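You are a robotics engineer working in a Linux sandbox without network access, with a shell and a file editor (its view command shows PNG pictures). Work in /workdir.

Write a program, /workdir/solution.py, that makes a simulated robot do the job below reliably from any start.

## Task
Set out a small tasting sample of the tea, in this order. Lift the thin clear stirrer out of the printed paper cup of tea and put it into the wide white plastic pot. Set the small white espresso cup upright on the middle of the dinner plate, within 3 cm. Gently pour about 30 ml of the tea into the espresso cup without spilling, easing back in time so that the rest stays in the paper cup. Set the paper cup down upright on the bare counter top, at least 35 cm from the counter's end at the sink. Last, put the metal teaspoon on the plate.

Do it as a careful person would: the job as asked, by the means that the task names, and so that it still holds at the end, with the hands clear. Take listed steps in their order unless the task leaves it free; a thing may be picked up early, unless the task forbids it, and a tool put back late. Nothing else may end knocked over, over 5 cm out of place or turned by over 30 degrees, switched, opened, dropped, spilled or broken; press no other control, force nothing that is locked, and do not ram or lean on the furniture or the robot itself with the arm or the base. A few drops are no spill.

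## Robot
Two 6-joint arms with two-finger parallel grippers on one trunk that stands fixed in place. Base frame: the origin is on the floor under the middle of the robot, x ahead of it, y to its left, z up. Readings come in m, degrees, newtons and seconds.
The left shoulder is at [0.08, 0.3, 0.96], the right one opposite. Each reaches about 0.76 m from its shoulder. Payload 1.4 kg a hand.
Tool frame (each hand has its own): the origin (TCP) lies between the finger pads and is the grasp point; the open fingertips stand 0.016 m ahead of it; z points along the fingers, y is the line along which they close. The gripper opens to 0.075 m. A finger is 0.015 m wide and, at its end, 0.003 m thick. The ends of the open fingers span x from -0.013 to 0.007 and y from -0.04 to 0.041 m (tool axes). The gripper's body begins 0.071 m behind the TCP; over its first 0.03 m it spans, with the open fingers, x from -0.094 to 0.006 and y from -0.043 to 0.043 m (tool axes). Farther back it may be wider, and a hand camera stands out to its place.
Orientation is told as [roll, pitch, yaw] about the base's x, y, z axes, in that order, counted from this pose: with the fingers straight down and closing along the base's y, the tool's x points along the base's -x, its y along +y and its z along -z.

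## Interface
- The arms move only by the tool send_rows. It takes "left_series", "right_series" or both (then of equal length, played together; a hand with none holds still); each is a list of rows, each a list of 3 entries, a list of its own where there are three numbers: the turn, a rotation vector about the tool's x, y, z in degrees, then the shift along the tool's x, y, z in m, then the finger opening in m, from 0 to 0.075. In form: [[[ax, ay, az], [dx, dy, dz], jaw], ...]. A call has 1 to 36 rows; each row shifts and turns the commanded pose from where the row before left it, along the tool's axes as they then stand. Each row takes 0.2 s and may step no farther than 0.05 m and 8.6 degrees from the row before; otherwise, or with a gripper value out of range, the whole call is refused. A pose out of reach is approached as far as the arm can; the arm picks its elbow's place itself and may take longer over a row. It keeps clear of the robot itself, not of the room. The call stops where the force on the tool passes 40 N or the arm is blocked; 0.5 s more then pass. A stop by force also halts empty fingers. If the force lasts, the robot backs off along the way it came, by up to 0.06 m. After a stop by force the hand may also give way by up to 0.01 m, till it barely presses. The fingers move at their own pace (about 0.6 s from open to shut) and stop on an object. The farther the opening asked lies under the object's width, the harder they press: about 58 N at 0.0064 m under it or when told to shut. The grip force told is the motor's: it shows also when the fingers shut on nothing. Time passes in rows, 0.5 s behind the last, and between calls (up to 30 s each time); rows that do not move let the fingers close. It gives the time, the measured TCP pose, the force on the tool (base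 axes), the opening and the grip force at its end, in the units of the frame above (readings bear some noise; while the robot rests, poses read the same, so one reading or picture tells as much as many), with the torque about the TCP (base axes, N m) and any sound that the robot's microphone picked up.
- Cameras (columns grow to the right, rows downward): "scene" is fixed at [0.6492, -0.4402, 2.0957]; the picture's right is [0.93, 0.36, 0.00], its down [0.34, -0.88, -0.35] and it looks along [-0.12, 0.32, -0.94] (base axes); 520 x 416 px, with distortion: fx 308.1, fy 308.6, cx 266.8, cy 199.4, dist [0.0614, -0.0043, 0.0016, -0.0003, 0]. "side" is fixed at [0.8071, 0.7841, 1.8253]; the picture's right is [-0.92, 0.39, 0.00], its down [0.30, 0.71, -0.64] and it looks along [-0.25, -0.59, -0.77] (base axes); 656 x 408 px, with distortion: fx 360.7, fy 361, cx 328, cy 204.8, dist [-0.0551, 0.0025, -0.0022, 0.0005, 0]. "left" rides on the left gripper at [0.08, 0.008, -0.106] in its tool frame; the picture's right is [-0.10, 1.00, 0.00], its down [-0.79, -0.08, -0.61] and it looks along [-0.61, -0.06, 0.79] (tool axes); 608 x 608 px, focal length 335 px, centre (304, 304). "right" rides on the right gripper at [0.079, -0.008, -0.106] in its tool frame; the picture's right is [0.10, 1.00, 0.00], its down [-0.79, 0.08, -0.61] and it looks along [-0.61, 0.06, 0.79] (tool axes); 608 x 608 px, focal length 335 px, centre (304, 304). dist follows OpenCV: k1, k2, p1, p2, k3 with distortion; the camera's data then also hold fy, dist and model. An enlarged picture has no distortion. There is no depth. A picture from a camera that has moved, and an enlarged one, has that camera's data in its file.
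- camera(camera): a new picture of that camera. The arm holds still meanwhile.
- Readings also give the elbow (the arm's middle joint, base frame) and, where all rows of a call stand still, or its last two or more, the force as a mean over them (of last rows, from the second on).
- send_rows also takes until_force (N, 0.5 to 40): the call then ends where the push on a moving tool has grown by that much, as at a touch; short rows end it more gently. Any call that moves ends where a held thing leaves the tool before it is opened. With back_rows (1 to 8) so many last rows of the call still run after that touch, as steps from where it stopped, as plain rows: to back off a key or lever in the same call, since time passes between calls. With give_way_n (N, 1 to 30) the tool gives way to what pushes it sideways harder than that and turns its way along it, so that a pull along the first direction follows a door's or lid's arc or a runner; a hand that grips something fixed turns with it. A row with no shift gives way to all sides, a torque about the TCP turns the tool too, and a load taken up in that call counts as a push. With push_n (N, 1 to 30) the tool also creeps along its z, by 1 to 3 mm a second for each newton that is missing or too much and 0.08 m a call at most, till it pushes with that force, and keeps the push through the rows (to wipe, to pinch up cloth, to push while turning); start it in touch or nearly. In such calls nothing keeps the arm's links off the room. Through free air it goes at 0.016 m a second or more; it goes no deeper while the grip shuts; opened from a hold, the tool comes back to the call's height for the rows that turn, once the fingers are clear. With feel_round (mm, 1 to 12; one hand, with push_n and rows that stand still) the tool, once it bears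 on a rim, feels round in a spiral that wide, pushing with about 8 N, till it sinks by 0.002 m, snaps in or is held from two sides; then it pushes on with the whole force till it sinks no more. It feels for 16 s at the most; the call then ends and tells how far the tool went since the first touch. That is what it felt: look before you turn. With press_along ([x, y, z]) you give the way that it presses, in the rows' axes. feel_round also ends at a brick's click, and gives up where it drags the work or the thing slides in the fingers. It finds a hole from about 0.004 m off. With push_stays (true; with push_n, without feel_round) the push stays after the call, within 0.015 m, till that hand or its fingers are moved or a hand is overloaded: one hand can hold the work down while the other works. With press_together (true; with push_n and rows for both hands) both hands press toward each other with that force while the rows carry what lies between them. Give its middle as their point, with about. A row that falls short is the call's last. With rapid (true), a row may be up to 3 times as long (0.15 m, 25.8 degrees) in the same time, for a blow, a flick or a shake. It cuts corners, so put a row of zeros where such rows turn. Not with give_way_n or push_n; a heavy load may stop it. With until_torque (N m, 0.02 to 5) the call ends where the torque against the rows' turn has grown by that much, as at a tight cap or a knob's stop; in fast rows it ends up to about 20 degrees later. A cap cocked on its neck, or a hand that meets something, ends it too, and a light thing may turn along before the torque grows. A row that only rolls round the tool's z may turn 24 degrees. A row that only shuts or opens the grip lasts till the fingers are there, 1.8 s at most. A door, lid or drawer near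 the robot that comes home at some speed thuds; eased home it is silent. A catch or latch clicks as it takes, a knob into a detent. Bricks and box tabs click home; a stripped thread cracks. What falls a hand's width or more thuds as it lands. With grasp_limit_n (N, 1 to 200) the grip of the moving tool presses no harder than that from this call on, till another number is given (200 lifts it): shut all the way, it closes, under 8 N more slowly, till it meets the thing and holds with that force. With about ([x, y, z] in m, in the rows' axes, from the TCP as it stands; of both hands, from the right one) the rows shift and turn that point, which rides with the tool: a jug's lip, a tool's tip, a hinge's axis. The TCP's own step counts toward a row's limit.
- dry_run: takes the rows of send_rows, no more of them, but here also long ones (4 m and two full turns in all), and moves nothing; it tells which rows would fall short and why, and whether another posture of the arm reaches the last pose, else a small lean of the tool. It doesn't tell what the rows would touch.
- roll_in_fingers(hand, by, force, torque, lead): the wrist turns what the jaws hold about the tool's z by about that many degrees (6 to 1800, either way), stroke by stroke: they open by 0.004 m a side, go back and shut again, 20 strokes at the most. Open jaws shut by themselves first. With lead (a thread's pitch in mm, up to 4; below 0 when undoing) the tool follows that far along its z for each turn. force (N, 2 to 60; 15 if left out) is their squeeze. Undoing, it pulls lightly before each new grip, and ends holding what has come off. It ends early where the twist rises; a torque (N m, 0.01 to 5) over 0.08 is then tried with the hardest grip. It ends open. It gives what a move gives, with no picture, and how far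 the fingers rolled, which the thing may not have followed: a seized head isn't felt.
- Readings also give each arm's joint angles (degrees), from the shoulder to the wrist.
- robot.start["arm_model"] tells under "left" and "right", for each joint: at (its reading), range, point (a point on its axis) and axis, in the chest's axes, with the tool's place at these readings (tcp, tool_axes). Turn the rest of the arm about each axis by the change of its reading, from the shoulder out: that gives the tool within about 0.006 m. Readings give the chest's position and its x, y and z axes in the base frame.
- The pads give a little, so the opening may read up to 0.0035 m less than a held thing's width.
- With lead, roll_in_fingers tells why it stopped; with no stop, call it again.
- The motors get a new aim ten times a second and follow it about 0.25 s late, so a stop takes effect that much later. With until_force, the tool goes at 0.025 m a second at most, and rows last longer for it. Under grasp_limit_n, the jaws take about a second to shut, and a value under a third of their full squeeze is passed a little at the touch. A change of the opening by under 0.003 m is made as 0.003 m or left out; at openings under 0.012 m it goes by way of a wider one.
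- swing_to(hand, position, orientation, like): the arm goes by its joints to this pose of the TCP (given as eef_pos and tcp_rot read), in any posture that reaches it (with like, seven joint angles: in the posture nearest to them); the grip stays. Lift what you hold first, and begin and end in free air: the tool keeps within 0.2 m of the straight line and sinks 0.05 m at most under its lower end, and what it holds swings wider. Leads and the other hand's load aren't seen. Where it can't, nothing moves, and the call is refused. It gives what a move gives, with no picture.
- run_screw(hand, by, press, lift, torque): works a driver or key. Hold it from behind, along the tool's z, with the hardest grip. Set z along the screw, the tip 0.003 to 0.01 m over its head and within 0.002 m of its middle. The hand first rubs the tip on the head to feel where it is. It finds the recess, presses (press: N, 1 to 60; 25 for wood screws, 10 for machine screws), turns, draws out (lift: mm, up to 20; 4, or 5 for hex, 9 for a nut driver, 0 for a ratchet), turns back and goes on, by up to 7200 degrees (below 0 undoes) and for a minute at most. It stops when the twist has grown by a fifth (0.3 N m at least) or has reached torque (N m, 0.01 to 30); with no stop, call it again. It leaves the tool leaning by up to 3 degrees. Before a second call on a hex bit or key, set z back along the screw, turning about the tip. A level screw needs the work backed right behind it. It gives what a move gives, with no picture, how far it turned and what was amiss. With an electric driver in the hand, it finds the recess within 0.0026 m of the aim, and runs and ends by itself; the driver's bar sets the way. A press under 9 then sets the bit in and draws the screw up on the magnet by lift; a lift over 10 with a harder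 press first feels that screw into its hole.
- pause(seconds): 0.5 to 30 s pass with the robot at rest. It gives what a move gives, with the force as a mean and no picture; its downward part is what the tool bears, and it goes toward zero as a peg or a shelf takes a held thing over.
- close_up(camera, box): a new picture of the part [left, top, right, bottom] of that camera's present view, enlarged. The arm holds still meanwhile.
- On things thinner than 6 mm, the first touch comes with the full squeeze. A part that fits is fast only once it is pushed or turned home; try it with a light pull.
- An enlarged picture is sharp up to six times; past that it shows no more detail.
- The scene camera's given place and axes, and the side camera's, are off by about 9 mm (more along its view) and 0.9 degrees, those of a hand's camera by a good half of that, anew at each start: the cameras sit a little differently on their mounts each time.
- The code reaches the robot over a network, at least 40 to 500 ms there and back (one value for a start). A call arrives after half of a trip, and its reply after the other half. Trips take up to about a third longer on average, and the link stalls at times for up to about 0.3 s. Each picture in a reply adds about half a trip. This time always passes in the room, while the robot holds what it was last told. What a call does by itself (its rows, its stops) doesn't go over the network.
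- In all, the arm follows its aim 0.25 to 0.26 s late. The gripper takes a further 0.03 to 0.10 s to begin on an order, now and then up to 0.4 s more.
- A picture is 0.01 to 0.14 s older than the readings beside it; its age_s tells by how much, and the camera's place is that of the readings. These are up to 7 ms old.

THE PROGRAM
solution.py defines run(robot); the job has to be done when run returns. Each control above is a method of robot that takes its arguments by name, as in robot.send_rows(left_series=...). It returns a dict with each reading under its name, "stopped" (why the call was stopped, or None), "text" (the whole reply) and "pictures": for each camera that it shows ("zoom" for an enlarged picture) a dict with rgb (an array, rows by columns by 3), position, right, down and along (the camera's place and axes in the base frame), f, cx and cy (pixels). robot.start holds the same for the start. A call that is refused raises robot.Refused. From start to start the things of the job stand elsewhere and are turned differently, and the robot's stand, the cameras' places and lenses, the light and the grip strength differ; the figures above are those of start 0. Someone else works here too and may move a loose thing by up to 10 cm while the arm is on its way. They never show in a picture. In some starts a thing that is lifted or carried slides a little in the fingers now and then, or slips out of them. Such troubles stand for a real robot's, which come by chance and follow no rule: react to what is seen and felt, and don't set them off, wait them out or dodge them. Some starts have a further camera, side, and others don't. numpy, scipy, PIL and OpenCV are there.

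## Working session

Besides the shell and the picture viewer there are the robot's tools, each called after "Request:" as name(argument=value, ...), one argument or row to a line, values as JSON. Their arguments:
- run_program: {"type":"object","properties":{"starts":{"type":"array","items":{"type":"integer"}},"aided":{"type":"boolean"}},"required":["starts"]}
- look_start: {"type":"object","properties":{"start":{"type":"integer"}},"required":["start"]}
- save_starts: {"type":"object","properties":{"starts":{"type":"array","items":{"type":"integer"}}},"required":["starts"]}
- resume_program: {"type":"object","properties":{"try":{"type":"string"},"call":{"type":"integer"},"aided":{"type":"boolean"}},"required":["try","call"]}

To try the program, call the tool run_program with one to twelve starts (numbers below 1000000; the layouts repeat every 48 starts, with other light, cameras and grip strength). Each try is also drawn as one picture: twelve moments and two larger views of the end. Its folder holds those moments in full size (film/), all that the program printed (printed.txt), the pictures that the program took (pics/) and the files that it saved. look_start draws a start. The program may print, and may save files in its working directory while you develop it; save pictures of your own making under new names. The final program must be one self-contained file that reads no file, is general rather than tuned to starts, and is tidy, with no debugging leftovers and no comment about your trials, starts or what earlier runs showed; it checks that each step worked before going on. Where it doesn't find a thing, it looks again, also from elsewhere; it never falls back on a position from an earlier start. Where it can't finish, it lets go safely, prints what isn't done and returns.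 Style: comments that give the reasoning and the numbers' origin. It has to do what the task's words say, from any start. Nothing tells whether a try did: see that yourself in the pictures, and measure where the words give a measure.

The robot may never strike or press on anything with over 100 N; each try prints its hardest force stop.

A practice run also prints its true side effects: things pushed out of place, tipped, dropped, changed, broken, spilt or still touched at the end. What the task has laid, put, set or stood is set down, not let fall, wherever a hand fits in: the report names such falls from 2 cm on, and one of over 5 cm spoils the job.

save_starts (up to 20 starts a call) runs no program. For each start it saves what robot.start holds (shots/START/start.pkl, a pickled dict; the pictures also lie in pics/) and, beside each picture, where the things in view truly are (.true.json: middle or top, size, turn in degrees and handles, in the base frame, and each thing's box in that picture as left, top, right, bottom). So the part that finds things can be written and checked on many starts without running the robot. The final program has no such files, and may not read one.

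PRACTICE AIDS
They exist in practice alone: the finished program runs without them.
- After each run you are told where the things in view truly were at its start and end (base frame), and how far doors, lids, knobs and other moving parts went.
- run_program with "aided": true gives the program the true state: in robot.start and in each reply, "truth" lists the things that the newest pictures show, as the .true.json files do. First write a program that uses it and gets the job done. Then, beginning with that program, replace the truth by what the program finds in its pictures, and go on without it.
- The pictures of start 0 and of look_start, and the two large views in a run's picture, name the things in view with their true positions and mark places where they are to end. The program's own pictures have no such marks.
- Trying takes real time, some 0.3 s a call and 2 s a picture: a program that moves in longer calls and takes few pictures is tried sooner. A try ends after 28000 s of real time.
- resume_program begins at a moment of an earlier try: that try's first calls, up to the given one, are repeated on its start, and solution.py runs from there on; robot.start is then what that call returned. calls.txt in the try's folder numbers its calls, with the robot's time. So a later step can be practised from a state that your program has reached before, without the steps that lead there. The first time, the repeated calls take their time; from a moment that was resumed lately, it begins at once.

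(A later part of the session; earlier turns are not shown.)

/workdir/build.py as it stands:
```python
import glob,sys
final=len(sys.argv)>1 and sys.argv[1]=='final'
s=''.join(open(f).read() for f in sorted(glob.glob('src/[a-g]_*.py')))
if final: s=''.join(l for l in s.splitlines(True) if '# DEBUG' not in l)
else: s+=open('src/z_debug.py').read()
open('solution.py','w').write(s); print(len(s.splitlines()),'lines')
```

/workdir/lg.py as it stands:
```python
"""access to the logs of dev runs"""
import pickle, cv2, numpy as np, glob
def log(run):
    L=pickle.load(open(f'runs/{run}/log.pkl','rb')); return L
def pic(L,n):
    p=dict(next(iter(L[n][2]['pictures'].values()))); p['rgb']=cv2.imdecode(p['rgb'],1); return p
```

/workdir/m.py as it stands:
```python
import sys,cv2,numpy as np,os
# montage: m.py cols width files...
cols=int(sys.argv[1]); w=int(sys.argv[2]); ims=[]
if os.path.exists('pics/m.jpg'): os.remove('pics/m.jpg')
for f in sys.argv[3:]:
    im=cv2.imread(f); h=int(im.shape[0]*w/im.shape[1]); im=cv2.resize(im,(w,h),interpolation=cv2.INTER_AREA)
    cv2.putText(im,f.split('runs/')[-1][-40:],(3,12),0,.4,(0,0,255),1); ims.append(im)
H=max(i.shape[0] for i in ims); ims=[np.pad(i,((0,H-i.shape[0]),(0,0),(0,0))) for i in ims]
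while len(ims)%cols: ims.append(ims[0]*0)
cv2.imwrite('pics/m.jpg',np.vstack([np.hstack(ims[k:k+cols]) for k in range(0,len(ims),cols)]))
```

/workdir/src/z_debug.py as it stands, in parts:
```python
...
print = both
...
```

```bash
cd /workdir && cat runs/011_start16/trace.txt | cut -c1-200 | sed -n 1,200p | grep -v "peak" | tail -75; tail -30 runs/011_start4/printed.txt | cut -c1-400
```

```text
  48 examine paper cup 0.73 [ 0.5782 -0.5812  0.85  ] -0.0
  49 examine espresso cup 0.96 [ 0.4062 -0.4595  0.85  ] 84.0
  50 examine teaspoon 0.84 [ 0.4249 -0.6057  0.85  ] 84.0
  51 stirrer in paper cup -2.44 lean 97.0 17.0
  51 stirrer in plastic pot 53.13 lean 67.0 53.0
  map tea None sample 0.0 handle 84.0 front/end 0.343 -0.777 real 190
  plan espresso cup right 0.72 az -78.0 pitch 37.0
52 t=61.7 r 12 [ 0.3865 -0.3713  0.9822] [-4.2, -55.6, -74.6] F [-4.4, -3.7, -2.9] w 0.0745 0.1 
  53 sight espresso cup 0.9 offset [29.8 11.7 -5.2] twist [ 1.3  3.  -0.2]
54 t=63.9 r 7 [ 0.3976 -0.4117  0.9277] [2.1, -56.7, -78.8] F [0.6, 1.5, 2.4] w 0.0745 0.1 
  55 sight espresso cup 0.9 offset [32.3 14.9 -8.7] twist [ 0.7  3.  -0.3]
56 t=65.4 r 3 [ 0.3959 -0.4117  0.9216] [0.6, -55.6, -78.0] F [-0.4, -0.7, -0.3] w 0.0745 0.0 
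57 t=67.4 r 7 [ 0.4075 -0.4552  0.8937] [2.2, -56.3, -79.8] F [-1.0, 2.6, 1.1] w 0.0745 0.1 
  58 sight espresso cup 0.85 offset [34.1 21.1 -8.9] twist [ 1.1  3.1 -0.6]
59 t=68.8 r 3 [ 0.4051 -0.456   0.8883] [1.4, -56.1, -78.6] F [2.3, 0.9, 0.2] w 0.0745 0.1 
60 t=70.7 r 1 [ 0.4052 -0.4559  0.888 ] [1.1, -56.1, -78.2] F [0.3, 0.5, 1.0] w 0.0563 16.3 
61 t=72.5 r 6 [ 0.4019 -0.454   0.9177] [-2.0, -55.1, -75.6] F [-0.3, -0.7, -2.7] w 0.0563 16.2 
  62 grip espresso cup 0.87 [-0.5  0.7 -1. ] [ 0.1  1.3 -0.2]
63 t=76.8 r 18 [ 0.6606 -0.3018  0.936 ] [2.1, -56.1, -2.0] F [-7.2, 0.6, -1.5] w 0.0563 16.5 
  64 grip espresso cup 0.88 [ 0.3 -0.3 -0.7] [-0.   0.3  0. ]
  64 sight dinner plate 0.53 offset [ 27.5  26.1 -14.5] twist [0.2 3.4 0.5]
While trying to set the espresso cup on the plate: the dinner plate is no longer where it was.
65 t=78.9 r 6 [ 0.6564 -0.3026  0.9451] [2.0, -53.6, -2.1] F [1.2, -0.4, -3.7] w 0.0563 16.6 
66 t=81.1 r 8 [ 0.531  -0.3429  0.9432] [2.2, -51.1, -7.4] F [4.1, -0.5, -1.0] w 0.0563 16.3 
  67 examine dinner plate 0.99 [ 0.7374 -0.2979  0.85  ] -0.0
  map tea None sample 0.0 handle 84.0 front/end 0.343 -0.777 real 256
68 t=83.5 r 8 [ 0.6607 -0.3006  0.9342] [1.8, -56.3, -1.1] F [-9.9, -0.1, -2.9] w 0.0563 15.8 
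  69 grip espresso cup 0.88 [ 0.4 -0.4  0.1] [-0.  0.  0.]
  69 sight dinner plate 0.47 offset [ 26.4  26.5 -13.2] twist [0.5 3.2 0.1]
While trying to set the espresso cup on the plate: the dinner plate is no longer where it was.
70 t=85.6 r 6 [ 0.6559 -0.3011  0.9422] [1.9, -53.6, -1.2] F [-0.4, -1.1, -4.8] w 0.0563 16.0 
71 t=87.8 r 8 [ 0.5332 -0.3405  0.9406] [1.9, -51.5, -6.3] F [6.1, -1.4, -0.8] w 0.0563 16.3 
  72 examine dinner plate 0.99 [ 0.7374 -0.2979  0.85  ] -0.0
  map tea None sample 0.0 handle 84.0 front/end 0.343 -0.777 real 283
73 t=90.2 r 8 [ 0.6613 -0.3005  0.9353] [1.3, -56.4, -0.5] F [-7.2, -0.4, -1.4] w 0.0563 16.1 
  74 grip espresso cup 0.87 [ 0.  -0.   0.2] [-0.  -0.   0.1]
  74 sight dinner plate 0.45 offset [ 26.9  26.9 -13.5] twist [0.5 3.1 0.2]
While trying to set the espresso cup on the plate: the dinner plate is no longer where it was.
75 t=92.3 r 6 [ 0.6573 -0.3008  0.9461] [1.4, -53.7, -0.7] F [0.3, -0.9, -3.4] w 0.0563 16.0 
76 t=94.5 r 8 [ 0.5323 -0.3426  0.9436] [1.7, -51.4, -6.1] F [7.6, -0.1, -0.3] w 0.0563 16.4 
  77 examine dinner plate 0.99 [ 0.7374 -0.2979  0.85  ] -0.0
  map tea None sample 0.0 handle 84.0 front/end 0.343 -0.777 real 312
78 t=96.9 r 8 [ 0.6608 -0.2999  0.9346] [1.0, -56.3, -0.2] F [-4.6, -0.1, -0.4] w 0.0563 16.0 
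  79 grip espresso cup 0.88 [-0.1  0.1  0.1] [ 0. -0. -0.]
  79 sight dinner plate 0.47 offset [ 28.2  28.1 -14.1] twist [0.5 3.  0.1]
While trying to set the espresso cup on the plate: the dinner plate is no longer where it was.
80 t=99.0 r 6 [ 0.6568 -0.301   0.9435] [1.1, -53.7, -0.4] F [-6.1, 0.2, -4.6] w 0.0563 15.8 
81 t=101.3 r 8 [ 0.5313 -0.341   0.941 ] [1.3, -51.3, -5.7] F [6.3, 0.3, -0.4] w 0.0563 15.9 
  82 examine dinner plate 0.99 [ 0.7374 -0.2979  0.85  ] -0.0
  map tea None sample 0.0 handle 84.0 front/end 0.343 -0.777 real 337
83 t=103.6 r 8 [ 0.6612 -0.2992  0.9358] [1.1, -56.5, -0.3] F [-6.5, -0.8, -0.9] w 0.0563 16.1 
  84 grip espresso cup 0.86 [ 0.3 -0.1 -0.4] [-0.   0.1  0. ]
  84 sight dinner plate 0.43 offset [ 16.4  24.7 -13.5] twist [ 0.7  3.6 -0.1]
While trying to set the espresso cup on the plate: the dinner plate is no longer where it was.
85 t=105.8 r 6 [ 0.6574 -0.2996  0.9454] [1.3, -53.9, -0.4] F [-1.7, -0.7, -3.2] w 0.0563 16.4 
86 t=108.1 r 8 [ 0.5327 -0.3397  0.943 ] [1.5, -51.9, -5.7] F [7.4, -0.7, 0.3] w 0.0563 16.2 
  87 examine dinner plate 0.99 [ 0.7374 -0.2979  0.85  ] -0.0
  map tea None sample 0.0 handle 84.0 front/end 0.343 -0.777 real 355
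Giving up: five attempts to set the espresso cup on the plate have failed.
88 t=110.0 r 6 [ 0.5284 -0.3383  0.9568] [1.6, -49.7, -5.7] F [0.5, 0.4, -5.0] w 0.0563 16.1 
89 t=113.9 r 16 [ 0.6554 -0.0441  0.9215] [1.2, -56.6, 17.8] F [-7.1, -3.0, -1.9] w 0.0563 16.3 
  90 grip espresso cup 0.87 [-0.1  0.5  0.2] [ 0.   0.3 -0.1]
91 t=115.3 r 3 [ 0.6572 -0.0402  0.9249] [1.3, -57.6, 17.8] F [-0.8, -0.6, 0.0] w 0.0563 16.5 
92 t=117.3 r 7 [ 0.6583 -0.0408  0.8944] [1.6, -58.4, 17.3] F [-2.1, -0.9, 1.9] w 0.0563 15.8 
93 t=118.4 r 3 [ 0.6599 -0.0396  0.8944] [1.7, -59.0, 17.2] F [-0.3, -1.2, 2.7] w 0.0563 16.1 
94 t=120.1 r 3 [ 0.6621 -0.0394  0.8941] [2.0, -59.8, 16.9] F [-0.6, -1.3, 3.6] w 0.0563 17.9 
95 t=121.2 r 3 [ 0.6629 -0.0388  0.894 ] [1.9, -60.2, 17.0] F [-0.3, -0.5, 3.3] w 0.0563 17.4 
96 t=122.2 r 1 [ 0.6624 -0.0389  0.889 ] [1.9, -59.7, 17.0] F [-0.2, -0.5, 2.5] w 0.075 0.0 
97 t=124.2 r 7 [ 0.6229 -0.0541  0.9162] [1.8, -59.3, 17.2] F [5.2, 1.3, -0.4] w 0.075 0.0 
98 t=125.7 r 5 [ 0.6142 -0.0575  0.988 ] [1.5, -58.2, 17.6] F [-0.9, -1.0, -4.0] w 0.075 0.0 
99 t=130.9 r 23 [ 0.1756 -0.6119  1.0751] [1.5, -27.6, -70.9] F [1.2, -4.9, 4.0] w 0.075 0.0 
Not done: set the espresso cup on the plate.
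Not done: pour the sample.
Not done: set the paper cup down.
Not done: put the teaspoon on the plate.
While trying to pour the sample: the left arm was stopped: stopped in row 4 (left hand): the force on the tool passed its limit at 40 N (the readings are from after the stop); the commanded pose is now the measured one.
While trying to pour the sample: the paper cup cannot be tilted as it is held.
While trying to pour the sample: the left hand finds nothing under it.
While trying to pour the sample: the left arm was stopped: stopped in row 2 (left hand): the force on the tool passed its limit at 40 N (the readings are from after the stop); the commanded pose is now the measured one.
While trying to pour the sample: the paper cup cannot be tilted as it is held.
Giving up: five attempts to pour the sample have failed.
Not done: pour the sample.
Not done: put the teaspoon on the plate.
```

```bash
cd /workdir && python m.py 2 700 runs/011_start16/dbg_064_sight_dinner.jpg runs/011_start16/dbg_069_sight_dinner.jpg runs/011_start4/dbg_070_sight_dinner.jpg runs/011_start4/dbg_072_sight_dinner.jpg; cat src/a_vision.py; cat > t.py <<'E'
from lg import *
import numpy as np
np.set_printoptions(precision=4,suppress=True,linewidth=200)
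L=log('011_start4')
for n in list(range(99,109))+list(range(170,177)):
    c,a,_,r=L[n][:4]
    if c!='camera': print(n,c,r['left_eef_pos'],r['left_tcp_rot'],r['left_joint angles'],r['left_contact_force'],r['left_ft_torque'])
E
python t.py
```

```text
import copy
from collections import namedtuple

import cv2
import numpy as np
from scipy.spatial.transform import Rotation

# ---------------------------------------------------------------------------- geometry
# Lengths are in metres, angles in degrees. A pose is a 4 x 4 matrix; most functions
# also take stacks of them, so that thousands of candidates are weighed at once.

UP = np.array([0.0, 0.0, 1.0])
COUNTER = 0.85                              # height of the counter top over the floor
FINGERS_DOWN = np.diag([-1.0, 1.0, -1.0])   # the tool's axes at roll = pitch = yaw = 0


class Trouble(Exception):
    """A step went wrong in a way that a fresh look and another attempt may mend."""


def unit(v):
    return v / np.linalg.norm(v, axis=-1, keepdims=True)


def turn(rotvec):
    """Rotation matrices from rotation vectors in radians."""
    rotvec = np.asarray(rotvec, float)
    return Rotation.from_rotvec(rotvec.reshape(-1, 3)).as_matrix().reshape(rotvec.shape + (3,))


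def rotvec_of(matrix):
    return Rotation.from_matrix(matrix.reshape(-1, 3, 3)).as_rotvec().reshape(matrix.shape[:-1])


def about(axis, degrees):
    """Rotation matrices about the x (0), y (1) or z (2) axis."""
    return turn(np.radians(degrees)[..., None] * np.eye(3)[axis])


def heading(degrees):
    a = np.radians(degrees)
    return np.stack([np.cos(a), np.sin(a), 0 * a], -1)


def bearing(v):
    return np.degrees(np.arctan2(v[..., 1], v[..., 0]))


def wrap(degrees):
    return (degrees + 180) % 360 - 180


def rigid(rotation=np.eye(3), place=np.zeros(3)):
    place = np.asarray(place, float)
    pose = np.zeros(np.broadcast_shapes(rotation.shape[:-2], place.shape[:-1]) + (4, 4))
    pose[..., :3, :3], pose[..., :3, 3], pose[..., 3, 3] = rotation, place, 1
    return pose


def shifted(pose, by):
    return rigid(pose[..., :3, :3], pose[..., :3, 3] + by)


def carry(pose, points):
    """Points (n x 3) of a pose's own frame in the frame that the pose is told in."""
    return points @ np.swapaxes(pose[..., :3, :3], -1, -2) + pose[..., None, :3, 3]


def pointing(azimuth, pitch):
    """Tool axes with the fingers `pitch` under the horizontal and closing level."""
    return about(2, azimuth) @ about(1, np.asarray(pitch) - 90.0) @ FINGERS_DOWN


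def tilt_of(pose):
    return np.degrees(np.arccos(np.clip(pose[..., 2, 2], -1, 1)))


def turn_between(a, b):
    return np.degrees(np.linalg.norm(rotvec_of(a[:3, :3].T @ b[:3, :3])))


def combinations(*choices):
    """Every combination of the choices, as one flat array for each."""
    return [g.ravel() for g in np.meshgrid(*[np.asarray(c, float) for c in choices], indexing="ij")]


# ---------------------------------------------------------------------------- pictures

class View:
    """A picture with its camera. `clear` is zero where the picture is not to be used."""

    def __init__(self, picture):
        self.rgb = picture["rgb"]
        self.size = np.array(self.rgb.shape[1::-1])
        self.eye = np.asarray(picture["position"], float)
        self.axes = np.array([picture["right"], picture["down"], picture["along"]], float)
        self.focal = np.array([picture["f"], picture.get("fy", picture["f"])], float)
        self.centre = np.array([picture["cx"], picture["cy"]], float) - 0.5   # to pixel indices
        self.dist = picture.get("dist")
        lab = cv2.cvtColor(self.rgb.astype(np.float32) / 255, cv2.COLOR_RGB2Lab)
        self.lab = cv2.GaussianBlur(lab, (0, 0), 0.8)
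        self.clear = np.ones(self.rgb.shape[:2], np.float32)

    def moved(self, pose):
        """The same picture with its camera told in another frame."""
        other = copy.copy(self)
        other.eye = pose[:3, :3] @ self.eye + pose[:3, 3]
        other.axes = self.axes @ pose[:3, :3].T
        return other

    def project(self, points):
        c = (points - self.eye) @ self.axes.T
        xy = np.clip(c[..., :2] / np.maximum(c[..., 2:], 1e-4), -3, 3)
        if self.dist is not None:
            k1, k2, p1, p2, k3 = self.dist
            x, y = xy[..., 0], xy[..., 1]
            r2 = np.minimum(x * x + y * y, 2)
            k = 1 + r2 * (k1 + r2 * (k2 + r2 * k3))
            xy = np.stack([x * k + 2 * p1 * x * y + p2 * (r2 + 2 * x * x),
                           y * k + 2 * p2 * x * y + p1 * (r2 + 2 * y * y)], -1)
        return xy * self.focal + self.centre

    def on_level(self, px, height):
        """Where the rays through these pixels of an undistorted picture meet a level plane."""
        rays = np.insert((px - self.centre) / self.focal, 2, 1, axis=-1) @ self.axes
        return self.eye + rays * (height - self.eye[2]) / rays[..., 2:]

    def box(self, middle, zoom):
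        """The part of the picture around a pixel that is to be enlarged so many times."""
        half = self.size / zoom / 2
        middle = np.clip(middle, half, self.size - half)
        return np.r_[middle - half, middle + half].round().astype(int).tolist()

    def without(self, *hulls, rim=3):
        """The same picture with the convex hull of each point set, plus `rim` pixels, masked."""
        other = copy.copy(self)
        other.clear = self.clear.copy()
        for points in hulls:
            points = points[(points - self.eye) @ self.axes[2] > 0.01]
            if len(points) > 2:
                hull = cv2.convexHull(self.project(points).round().astype(np.int32))
                cv2.fillConvexPoly(other.clear, hull, 0)
                cv2.polylines(other.clear, [hull], True, 0, 2 * rim + 1)
        return other


def sample(image, px):
    """Bilinear values of the image at pixel places (... x n x 2); zero outside it."""
    rows = px.reshape(-1, px.shape[-2], 2).astype(np.float32)
    step = 30000   # cv2.remap takes under 32768 rows
    out = [cv2.remap(image, rows[k:k + step], None, cv2.INTER_LINEAR) for k in range(0, len(rows), step)]
    return np.concatenate(out).reshape(px.shape[:-1] + image.shape[2:])


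# An outline is a pair of arrays: points, and the direction of the edge at each of them.

def join(outlines):
    return tuple(np.concatenate(part) for part in zip(*outlines))


def placed(outline, pose):
    return carry(pose, outline[0]), outline[1] @ np.swapaxes(pose[..., :3, :3], -1, -2)


def circle(radius, height, count):
    radial = heading((np.arange(count) + 0.5) * 360 / count)
    return radius * radial + height * UP, np.cross(UP, radial)


def polyline(corners, counts):
    parts = []
    for a, b, n in zip(corners[:-1], corners[1:], counts):
        share = (np.arange(n)[:, None] + 0.5) / n
        parts.append((a + share * (b - a), unit(b - a) + 0 * share))
    return join(parts)


def band(line, half_width, eye):
    """The two edges of a thin rod along the outline `line`, as seen from `eye`."""
    points, along = line
    side = half_width * unit(np.cross(along, eye - points))
    return np.concatenate([points + side, points - side], -2), np.concatenate([along, along], -2)


def pixel_normals(view, outline):
    px = view.project(outline[0])
    along = unit(view.project(outline[0] + 1e-4 * outline[1]) - px + 1e-12)
    return px, along[..., ::-1] * [1, -1]


def doubled(v):
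    """Directions as doubled angles, so that light-on-dark and dark-on-light edges agree."""
    return np.stack([v[..., 0] ** 2 - v[..., 1] ** 2, 2 * v[..., 0] * v[..., 1]], -1)


def edge_field(view, blur):
    """The edges' doubled directions. Their length saturates at about one Lab unit a pixel,
    so a faint true edge counts like a loud one."""
    lab = cv2.GaussianBlur(view.lab, (0, 0), blur)
    slope = np.stack([cv2.Sobel(lab, -1, dx, 1 - dx, scale=blur / 8) for dx in (1, 0)], -1)
    return doubled(slope).sum(2) * (view.clear / ((slope ** 2).sum((2, 3)) + 1.0))[..., None]


def agreement(view, field, outline):
    """How well each point of the outline lies on an edge that runs its way (-1 to 1)."""
    px, normal = pixel_normals(view, outline)
    return (sample(field, px) * doubled(normal)).sum(-1)


def edge_match(view, outline, shifts, blur):
    """The mean agreement of the outline when moved by each of the (small) shifts."""
    field, across = edge_field(view, blur), doubled(pixel_normals(view, outline)[1])
    scores = [(sample(field, view.project(outline[0] + part[:, None])) * across).sum(-1).mean(-1)
              for part in np.array_split(shifts, len(shifts) // 4000 + 1)]
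    return np.concatenate(scores)


def nearest_edges(view, px, normal, reach):
    """Offset and weight of the likeliest edge within `reach` pixels across each outline point."""
    grid = px[:, None] + np.arange(-reach - 2, reach + 3.0)[:, None] * normal[:, None]
    side = 1.5 * normal[:, None, ::-1] * [1, -1]
    lab = sum(sample(view.lab, grid + k * side) for k in (-1, 0, 1)) / 3
    clear = np.minimum(sample(view.clear, grid + side), sample(view.clear, grid - side)) > 0.99
    step = np.linalg.norm(lab[:, 2:] - lab[:, :-2], axis=-1) / 2 * (clear[:, 2:] & clear[:, :-2])
    before, here, after = step[:, :-2], step[:, 1:-1], step[:, 2:]
    offsets = np.arange(-reach, reach + 1.0)
    worth = (here > before) * (here >= after) * (before > 0) * (after > 0) * here ** 2 / (here ** 2 + 1)
    best = np.argmax(worth * np.exp(-(offsets / reach) ** 2), axis=1)
    i = np.arange(len(px)), best
    fine = 0.5 * (before[i] - after[i]) / np.minimum(before[i] - 2 * here[i] + after[i], -1e-6)
    seen = clear[:, reach + 2]
    return offsets[best] + np.clip(fine, -0.5, 0.5), worth[i] * seen, seen


def fit(view, outline_at, start, spread, reaches=(6, 4, 3, 2, 2)):
    """Finds the x, expected within about `spread` of zero, that lays outline_at(x) on the edges.

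    Returns x, how well each point found its edge (0 to 1) and which points were in sight.
    """
    x, spread = np.array(start, float), np.asarray(spread, float)
    for reach in reaches:
        px, normal = pixel_normals(view, outline_at(x))
        offset, weight, seen = nearest_edges(view, px, normal, reach)
        slope = np.stack([((view.project(outline_at(x + d)[0]) - px) * normal).sum(1)
                          for d in 0.01 * np.diag(spread)], 1) / 0.01
        z = np.zeros(len(x))
        for _ in range(6):
            # Neighbouring points share their errors, so each counts as a quarter of a one-pixel reading.
            w = 0.25 * weight / (1 + ((offset - slope @ z) / (0.35 * reach)) ** 2) ** 2
            z = np.linalg.solve((slope.T * w) @ slope + np.eye(len(x)), (slope.T * w) @ offset - x / spread)
        x = x + z * spread
    return x, weight * (np.abs(offset - slope @ z) < 1.5), seen


def box_of_shifts(view, across, step, depth=0.0, depth_step=1.0):
    """Shifts on a grid in the camera's axes."""
    side = np.arange(-round(across / step), round(across / step) + 1) * step
    deep = np.arange(-round(depth / depth_step), round(depth / depth_step) + 1) * depth_step
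    return np.stack(combinations(side, side, deep), 1) @ view.axes
99 send_rows [0.6349, -0.0976, 0.9467] [-8.0, -66.1, -29.0] [33.7, 58.5, 0.0, 48.4, 6.8, 86.3, 1.9] [9.6, -5.8, -1.5] [0.09, 0.0, -0.01]
101 send_rows [0.7291, 0.0981, 0.9621] [-5.1, -67.3, 5.0] [20.5, 60.1, 0.0, 42.6, 11.2, 108.3, 10.1] [3.9, -1.6, 2.0] [0.06, 0.07, -0.07]
103 send_rows [0.7476, 0.1544, 0.957] [-58.5, -26.4, 50.1] [5.3, 70.3, 0.0, 23.9, 25.0, 73.0, 50.5] [-33.6, 2.9, -5.3] [0.13, 0.04, 0.05]
105 send_rows [0.7473, 0.1534, 0.9455] [-57.7, -25.6, 49.5] [5.4, 71.9, 0.0, 22.7, 25.7, 72.7, 50.6] [10.7, -0.7, 0.5] [0.09, 0.15, 0.06]
106 send_rows [0.7445, 0.1504, 0.9519] [-58.1, -25.3, 48.8] [5.4, 70.9, 0.0, 23.6, 25.8, 71.8, 50.6] [-4.1, 0.8, -2.7] [0.02, 0.07, -0.04]
107 send_rows [0.7339, 0.1518, 0.9447] [-54.4, -22.7, 47.2] [5.4, 72.5, 0.0, 19.0, 32.9, 71.6, 50.5] [-9.9, 1.5, -2.4] [-0.02, 0.09, -0.05]
108 send_rows [0.5502, 0.233, 0.9593] [-56.4, -24.3, 53.8] [-2.5, 15.8, 0.0, 114.5, -7.8, 70.0, 49.2] [8.4, 0.8, -1.9] [0.03, 0.07, 0.03]
170 send_rows [0.746, 0.1096, 0.9798] [-6.1, -70.4, 2.5] [18.2, 61.4, 0.0, 38.7, 10.0, 103.3, 7.0] [-15.7, 5.7, -2.9] [-0.04, -0.11, 0.04]
172 send_rows [0.7582, 0.1447, 0.9567] [-53.6, -44.7, 43.4] [8.3, 70.6, 0.0, 23.6, 21.1, 80.1, 34.5] [-13.2, 2.0, -5.5] [0.08, 0.07, 0.01]
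174 send_rows [0.7555, 0.1455, 0.9511] [-53.4, -42.5, 43.1] [7.9, 71.1, 0.0, 23.1, 22.4, 79.0, 35.7] [-10.0, 2.2, -2.0] [-0.01, -0.13, -0.03]
175 send_rows [0.7529, 0.1428, 0.9326] [-51.6, -41.1, 41.4] [8.1, 72.5, 0.0, 23.3, 22.8, 78.5, 35.8] [11.4, -1.8, -1.3] [0.08, 0.11, 0.02]
176 send_rows [0.7467, 0.1438, 0.9473] [-50.7, -40.6, 40.9] [8.1, 70.6, 0.0, 23.0, 25.8, 78.7, 35.8] [-9.7, 1.0, -2.0] [-0.02, 0.01, -0.03]
```

View /workdir/pics/m.jpg

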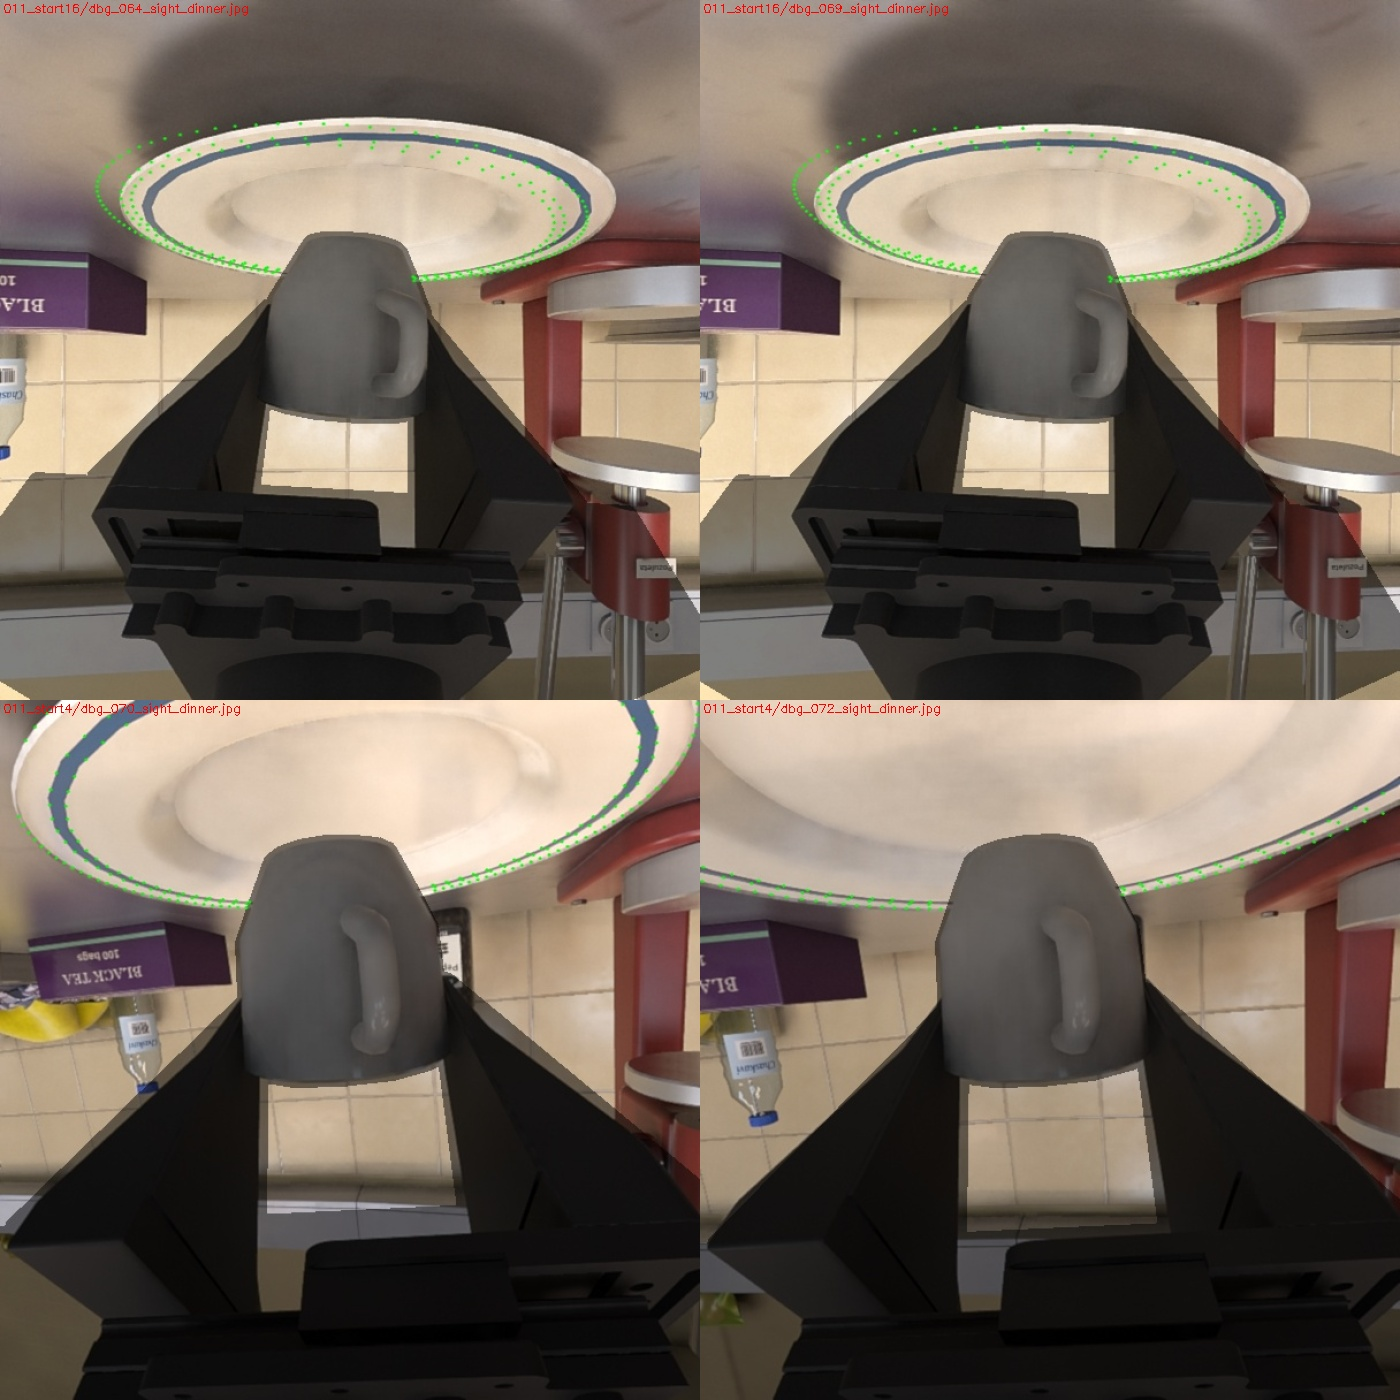

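```bash
cd /workdir && cat src/d_survey.py; cat mk5.py; cat replay.py; cat shots/4/pics/*scene.true.json | head -c 1800
```

```text
# ---------------------------------------------------------------------------- the survey

def peaks(chart, thing, count):
    """The poses at which the thing's sign best fits a view from straight above."""
    field, parts = edge_field(chart, 1.0), thing.sign()
    level = COUNTER + parts[0][0][:, 2].mean()
    best, best_turn = np.full(field.shape[:2], -1.0), np.zeros(field.shape[:2])
    for angle in thing.turns:
        below_eye, score = rigid(about(2, angle), [*chart.eye[:2], COUNTER]), 1.0
        for part in parts:
            px, normal = pixel_normals(chart, placed(part, below_eye))
            px = (px - chart.centre).round().astype(int)
            half = np.abs(px).max()
            stencil = np.zeros((2 * half + 1, 2 * half + 1, 2), np.float32)
            np.add.at(stencil, (px[:, 1] + half, px[:, 0] + half), doubled(normal) / len(px))
            match = sum(cv2.filter2D(field[..., k], -1, stencil[..., k], borderType=cv2.BORDER_CONSTANT) for k in (0, 1))
            score = score * np.maximum(match, 0) ** (1 / len(parts))
        best_turn[score > best] = angle
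        best = np.maximum(best, score)
    found = []
    for _ in range(count):
        row, column = np.unravel_index(best.argmax(), best.shape)
        x, y, _ = chart.on_level(np.array([column, row]), level)
        found.append((best[row, column], rigid(about(2, best_turn[row, column]), [x, y, COUNTER])))
        cv2.circle(best, (int(column), int(row)), int(0.03 * chart.focal[0] / (chart.eye[2] - level)), -1.0, -1)
    return found


def examine(view, thing, guess):
    """Fits a standing thing to a close-up, within 15 mm of the guess. Returns its pose and the
    share of its edges that were found there."""
    can_turn = len(thing.turns) > 1
    shifts, tries = np.stack(combinations(*[np.arange(-15, 16) * 0.001] * 2, [0]), 1), []
    for angle in np.arange(-6.0, 7, 2) if can_turn else [0.0]:
        turned = guess @ rigid(about(2, angle))
        match = edge_match(view, thing.edges(view.eye, turned), shifts, 1.0)
        tries.append((match.max(), shifted(turned, shifts[match.argmax()])))
    near = max(tries, key=lambda t: t[0])[1]

    def pose_at(x):
        return rigid(near[:3, :3] @ about(2, x[2]), near[:3, 3] + [x[0], x[1], 0])

    own = placed(thing.edges(view.eye, near), np.linalg.inv(near))
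    x, found, _ = fit(view, lambda x: placed(own, pose_at(x)), np.zeros(3),
                      [0.005, 0.005, 3 if can_turn else 1e-3], (3, 2, 2))
    return pose_at(x), found.mean()


def from_above(views, low, high, pixel):
    """Merges pictures from one eye into a view straight down on a rectangle of the counter."""
    eye = views[0].eye
    x, y = np.meshgrid(np.arange(high[0], low[0], -pixel), np.arange(high[1], low[1], -pixel), indexing="ij")
    ground = np.dstack([x, y, np.full_like(x, COUNTER)])
    colour, weight = 0, 1e-9
    for view in views:
        px = view.project(ground)
        # Each picture fades out toward its border, so that no seam passes for an edge.
        fade = np.clip(np.minimum(px, view.size - 1 - px).min(-1), 0, 30) * (sample(view.clear, px) + 1e-6)
        colour, weight = colour + sample(view.rgb, px) * fade[..., None], weight + fade
    chart = View({"rgb": (colour / weight[..., None]).astype(np.float32), "position": eye, "right": [0, -1, 0],
                  "down": [-1, 0, 0], "along": -UP, "f": (eye[2] - COUNTER) / pixel,
                  "cx": (high[1] - eye[1]) / pixel + 0.5, "cy": (high[0] - eye[0]) / pixel + 0.5})
    chart.clear = cv2.erode((weight > 0.5).astype(np.float32), np.ones((7, 7)))
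    chart.ground = ground
    return chart


def counter_edges(chart, plate):
    """The x of the counter's front edge and the y of its end at the sink."""
    xs, ys = chart.ground[:, 0, 0], chart.ground[0, :, 1]
    # The end is the first dark gap to the right of the plate; a median along it passes over the things.
    rows = np.abs(xs - plate.place[0] + 0.08) < 0.2
    light = np.ma.median(np.ma.array(chart.lab[rows, :, 0], mask=chart.clear[rows] < 1), axis=0).filled(0)
    beside = ys < plate.place[1] - plate.radius - 0.01
    dark = beside & (light < 0.62 * np.median(light[beside][:40]))
    end = ys[dark.argmax() if dark.any() else -1]
    # The front is the first long straight edge between the plate and the robot.
    columns = (ys > end + 0.03) & (ys < end + 0.75)
    crosswise = -edge_field(chart, 1.2)[:, columns, 0]
    crosswise = cv2.dilate(crosswise, np.ones((3, 1))).sum(1) / (chart.clear[:, columns].sum(1) + 20)
    line = (xs < plate.place[0] - plate.radius - 0.01) & (crosswise > 0.45)
    return xs[line.argmax() if line.any() else -1], end


def bare_room(chart, front, end):
    """For each point of the chart, the radius of plain steel-grey counter around it."""
    lab = cv2.GaussianBlur(chart.lab, (0, 0), 1.2)
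    slope = np.sqrt(sum((cv2.Sobel(lab, -1, dx, 1 - dx, scale=1 / 8) ** 2).sum(2) for dx in (0, 1)))
    x, y = chart.ground[..., 0], chart.ground[..., 1]
    on_top = (x > front) & (y > end) & (chart.clear > 0)
    grey = np.median(lab[on_top & (x < front + 0.3) & (y < end + 0.7)], axis=0)
    # Stains and glare change by under 2 Lab units a pixel, the edges of things by more.
    plain = on_top & (slope < 2) & (np.linalg.norm((lab - grey)[..., 1:], axis=-1) < 10)
    room = cv2.distanceTransform(np.pad(plain, 1).astype(np.uint8), cv2.DIST_L2, 5)[1:-1, 1:-1] * (x[0, 0] - x[1, 0])
    # Plain patches on other things are cut off from the largest one, which is the counter.
    _, patch = cv2.connectedComponents((room > 0.01).astype(np.uint8))
    return room * (patch == np.bincount(patch[patch > 0], minlength=2).argmax())


def tea_level(view, vessel):
    """Height of the tea's edge on the inner wall, or None if the vessel shows no tea."""
    levels = np.arange(vessel.floor + 0.001, vessel.height - 0.008, 0.0002)[:, None, None]
    out = heading(np.arange(0, 360, 3.0))
    edge = vessel.place + vessel.inside(levels) * out + levels * UP
    shows = vessel.shows(edge, view.eye) * sample(view.clear, view.project(edge))
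    tea, wet, dry, wall = ((sample(view.lab, view.project(edge + side * out)) * shows[..., None]).sum(1)
                           / (shows.sum(1)[:, None] + 10) + 1e-6 for side in (-0.005, -0.0008, 0.0008, 0.002))
    # Shade darkens the wall too, but only tea is redder than it: by 0.25 or more in a / L, shade by 0.04.
    darkening = (dry - wet)[:, 0] * (tea[:, 1] / tea[:, 0] - wall[:, 1] / wall[:, 0] > 0.1)
    return levels[darkening.argmax()].item() if darkening.max() > 4 else None


def leaning_stirrer(view, vessel):
    """The likeliest pose of a stirrer with its foot on the vessel's floor and its shaft on the
    rim, and over how many millimetres the picture bears that out."""
    field, lengths = edge_field(view, 0.8), np.arange(0.012, Stirrer.length + 0.012, 0.003)
    pixel = np.linalg.norm(vessel.place - view.eye) / view.focal[0]

    def weigh(lean, askew, back):
        foot = vessel.place + 0.006 * UP - (back * (vessel.inside(0.006) - 0.003))[:, None] * heading(lean + askew)
        axis = unit(vessel.place + vessel.height * UP + (vessel.inside(vessel.height) - 0.003) * heading(lean) - foot)
        points = foot[:, None] + lengths[:, None] * axis[:, None]
        px = view.project(points)
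        step = (px[:, -1:] - px[:, :1]) / (len(lengths) - 1)
        normal = unit(step[..., ::-1] * [1, -1])
        # It looks 2 to 6 mm wide as it is twisted, and both its edges have to show. Past its top they have to end.
        weight = vessel.shows(points, view.eye) * np.where(lengths < Stirrer.length, 1, -0.5)
        evidence = -np.inf
        for half in np.array([0.0011, 0.0017, 0.0024, 0.0031]) / pixel:
            edges = np.minimum(*((sample(field, px + side * normal) * doubled(normal)).sum(-1) for side in (half, -half)))
            evidence = np.maximum(evidence, ((np.maximum(edges, 0) - 0.15) * weight).sum(1))
        evidence = evidence * np.linalg.norm(step[:, 0], axis=1) * pixel * 1000
        slant = np.degrees(np.arccos(axis[:, 2]))
        # Mostly it slides right across; that settles what one picture leaves open.
        return evidence - 2 * (1 - back) - 2 * (askew / 30) ** 2, foot, bearing(axis), slant

    coarse = np.array(combinations(np.arange(0, 360, 1.5), np.arange(-48, 49, 4), [1, 0.6, 0.2, -0.3]))
    likely = coarse[:, np.argsort(-weigh(*coarse)[0])[:40]]
    nudges = np.array(combinations([-0.5, 0, 0.5], [-1.4, 0, 1.4], [-0.13, 0, 0.1]))
    evidence, foot, lean, slant = weigh(*(likely[:, :, None] + nudges[:, None]).reshape(3, -1))
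    best = evidence.argmax()
    return rigid(about(2, lean[best]) @ about(1, slant[best]), foot[best]), evidence[best]


def handle_bearing(view, cup):
    """Which way the espresso cup's handle points."""
    angles = np.arange(0, 360, 2.0)
    handles = band(placed(cup.handle, rigid(about(2, angles), cup.place)), 0.0033, view.eye)
    rim = carry(cup.pose, circle(cup.radius, cup.height, 24)[0])
    return angles[agreement(view, edge_field(view.without(rim, rim=1), 0.8), handles).mean(1).argmax()]


class Overhead:
    """The scene camera. What it shows is the map; each arm finds its own place in that map."""

    def __init__(self, cell):
        self.cell = cell
        self.lens = View(cell.robot.start["pictures"]["scene"])
        self.correction = None   # of its given place, once gauged

    def prepared(self, picture):
        view = View(picture) if self.correction is None else View(picture).moved(self.correction)
        for arm in self.cell.arms:
            for *middle, radius in arm.balls(arm.pose, arm.jaw, arm.grip):
                size = view.focal[0] * (radius + 0.004) / np.linalg.norm(middle - view.eye)
                cv2.circle(view.clear, view.project(np.array(middle)).round().astype(int).tolist(), int(size), 0, -1)
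        return view

    def enlarge(self, middle, zoom):
        reply = self.cell.call("close_up", camera="scene", box=self.lens.box(middle, zoom))
        return self.prepared(reply["pictures"]["zoom"])

    def close_up(self, place, across=0.2):
        """The sharpest picture that shows this much around the place."""
        span = self.lens.focal[0] * across / np.linalg.norm(place - self.lens.eye)
        return self.enlarge(self.lens.project(place), min(6.0, self.lens.size[1] / span))

    def chart(self):
        """All that the arms can reach, from one plain picture."""
        view = self.prepared(self.cell.call("camera", camera="scene")["pictures"]["scene"])
        return from_above([view], (0.15, -1.0), (1.0, 0.8), 0.0025)

    def fine_chart(self, low, high, pixel=0.0011):
        """A rectangle of the counter, pieced together from as many enlargements as it takes."""
        ground = np.stack(combinations(*np.linspace(low, high, 25).T, [COUNTER]), 1)
        px = self.lens.project(ground)
        px = px[((px > 0) & (px < self.lens.size)).all(1)]
        zoom = np.clip((self.lens.eye[2] - COUNTER) / self.lens.focal[0] / pixel, 1, 6)
        counts = np.ceil(np.ptp(px, axis=0) / (0.9 * self.lens.size / zoom))
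        cell_size = np.ptp(px, axis=0) / counts + 1e-6
        tiles = np.unique((px - px.min(0)) // cell_size, axis=0)
        return from_above([self.enlarge(px.min(0) + (t + 0.5) * cell_size, zoom) for t in tiles], low, high, pixel)

    def gauge(self, plate, guess):
        """The camera's given height is off by up to 3 cm; the size of the plate, if it is at the guess, tells."""
        view = self.close_up(guess[:3, 3], 0.3)
        points, along = plate.edges(view.eye, guess)
        ray = (guess[:3, 3] - view.eye) / (guess[:3, 3] - view.eye)[2]
        moves = np.array([[1, 0, 0], [0, 1, 0], ray])
        tries = np.stack(combinations(*[np.arange(-8, 9) * 0.0015] * 2, np.arange(-5, 6) * 0.01), 1)
        start = tries[edge_match(view, (points, along), tries @ moves, 1.2).argmax()]
        x, found, _ = fit(view, lambda x: (points + x @ moves, along), start, [0.01, 0.01, 0.03], (3, 2, 2))
        if found.mean() > 0.7:
            self.correction = rigid(place=-x[2] * ray)
import sys,subprocess
subprocess.run(['python','build.py'],stdout=subprocess.DEVNULL)
open('solution.py','a').write(open('src/p5.py').read()+'\n'+sys.argv[1]+'\n')
"""replays a dev run's log through the present source; writes the state files into the run's folder"""
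import sys,os,pickle,cv2,numpy as np,tools,lg
import solution as S
run=sys.argv[1]; stop=int(sys.argv[2]) if len(sys.argv)>2 else 10**9
L=lg.log(run); start=int(run.split('start')[1])
class Stop(BaseException): pass
class R:
    class Refused(Exception): pass
    def __init__(s): s.start=tools.load(start); s.n=0
    def __getattr__(s,name):
        def f(**kw):
            if s.n>=min(stop,len(L)): raise Stop
            e=L[s.n]; assert e[0]==name,(s.n,e[0],name); s.n+=1
            r=dict(e[2])
            if name=='send_rows': r={**e[3],**r}
            if 'pictures' in r: r['pictures']={k:{**p,'rgb':cv2.imdecode(p['rgb'],1)} for k,p in r['pictures'].items()}
            return r
        return f
rb=R(); job=S.Job(rb); os.makedirs(f'/workdir/rp/{run}',exist_ok=True); os.chdir(f'/workdir/rp/{run}')
try: job.work()
except Stop: S.dump(job,'state_%03d.pkl'%rb.n)
except S.Trouble as t: print(t)
open('trace.txt','w').write('\n'.join(S.LINES)+'\n')
{"time_s": 0.0, "things": [{"name": "drink stirrer", "centre": [0.659, -0.105, 0.907], "size": [0.006, 0.002, 0.115], "yaw": -92.0, "tilt": 28, "foot_top_z": [0.855, 0.959], "box": [264, 268, 267, 284]}, {"name": "deli pot", "centre": [0.785, -0.22, 0.881], "size": [0.092, 0.088, 0.061], "yaw": 73.0, "tilt": 0, "foot_top_z": [0.85, 0.911], "box": [255, 318, 288, 354]}, {"name": "espresso cup", "centre": [0.469, 0.066, 0.878], "size": [0.082, 0.062, 0.055], "yaw": 108.0, "tilt": 0, "foot_top_z": [0.85, 0.905], "box": [243, 177, 264, 201]}, {"name": "dinner plate", "centre": [0.769, 0.191, 0.862], "size": [0.24, 0.24, 0.024], "yaw": 104.0, "tilt": 0, "foot_top_z": [0.85, 0.874], "box": [315, 184, 394, 261]}, {"name": "paper cup", "centre": [0.65, -0.098, 0.894], "size": [0.071, 0.068, 0.088], "yaw": -90.0, "tilt": 0, "foot_top_z":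 [0.85, 0.938], "box": [251, 256, 277, 281]}, {"name": "cooled counter top", "top": [0.81, 0.95, 0.85], "size": [1.84, 0.78], "yaw": -90.0}, {"name": "teaspoon", "centre": [0.441, -0.24, 0.857], "size": [0.14, 0.029, 0.014], "yaw": 59.0, "tilt": 0, "foot_top_z": [0.85, 0.864], "handles": [[0.431, -0.257, 0.857]], "box": [168, 248, 205, 263]}, {"name": "cooled counter defrost button", "centre": [0.422, -0.141, 0.678], "handles": [[0.419, -0.141, 0.678]], "moves": "slides", "axis": [1.0, 0.0, 0.0], "now": -0.0, "shut_open": [0.0, 0.004]}, {"name": "cooled counter standby button", "centre": [0.422, -0.141, 0.663], "handles": [[0.419, -0.141, 0.663]], "moves": "slides", "axis": [1.0, 0.0, 0.0], "now": -0.0, "shut_open": [0.0, 0.004]}, {"name": "ham pack", "centre": [0.53, 0.55, 0.855], "size": [0.2, 0.175, 0.011], "yaw": -90.0, "tilt": 0, "foot_top_z": [0.85, 0.861], "box": [324, 59, 402, 133]}, {"name": "deep steel pan", "centre": [0.692, -0.518, 0.
```

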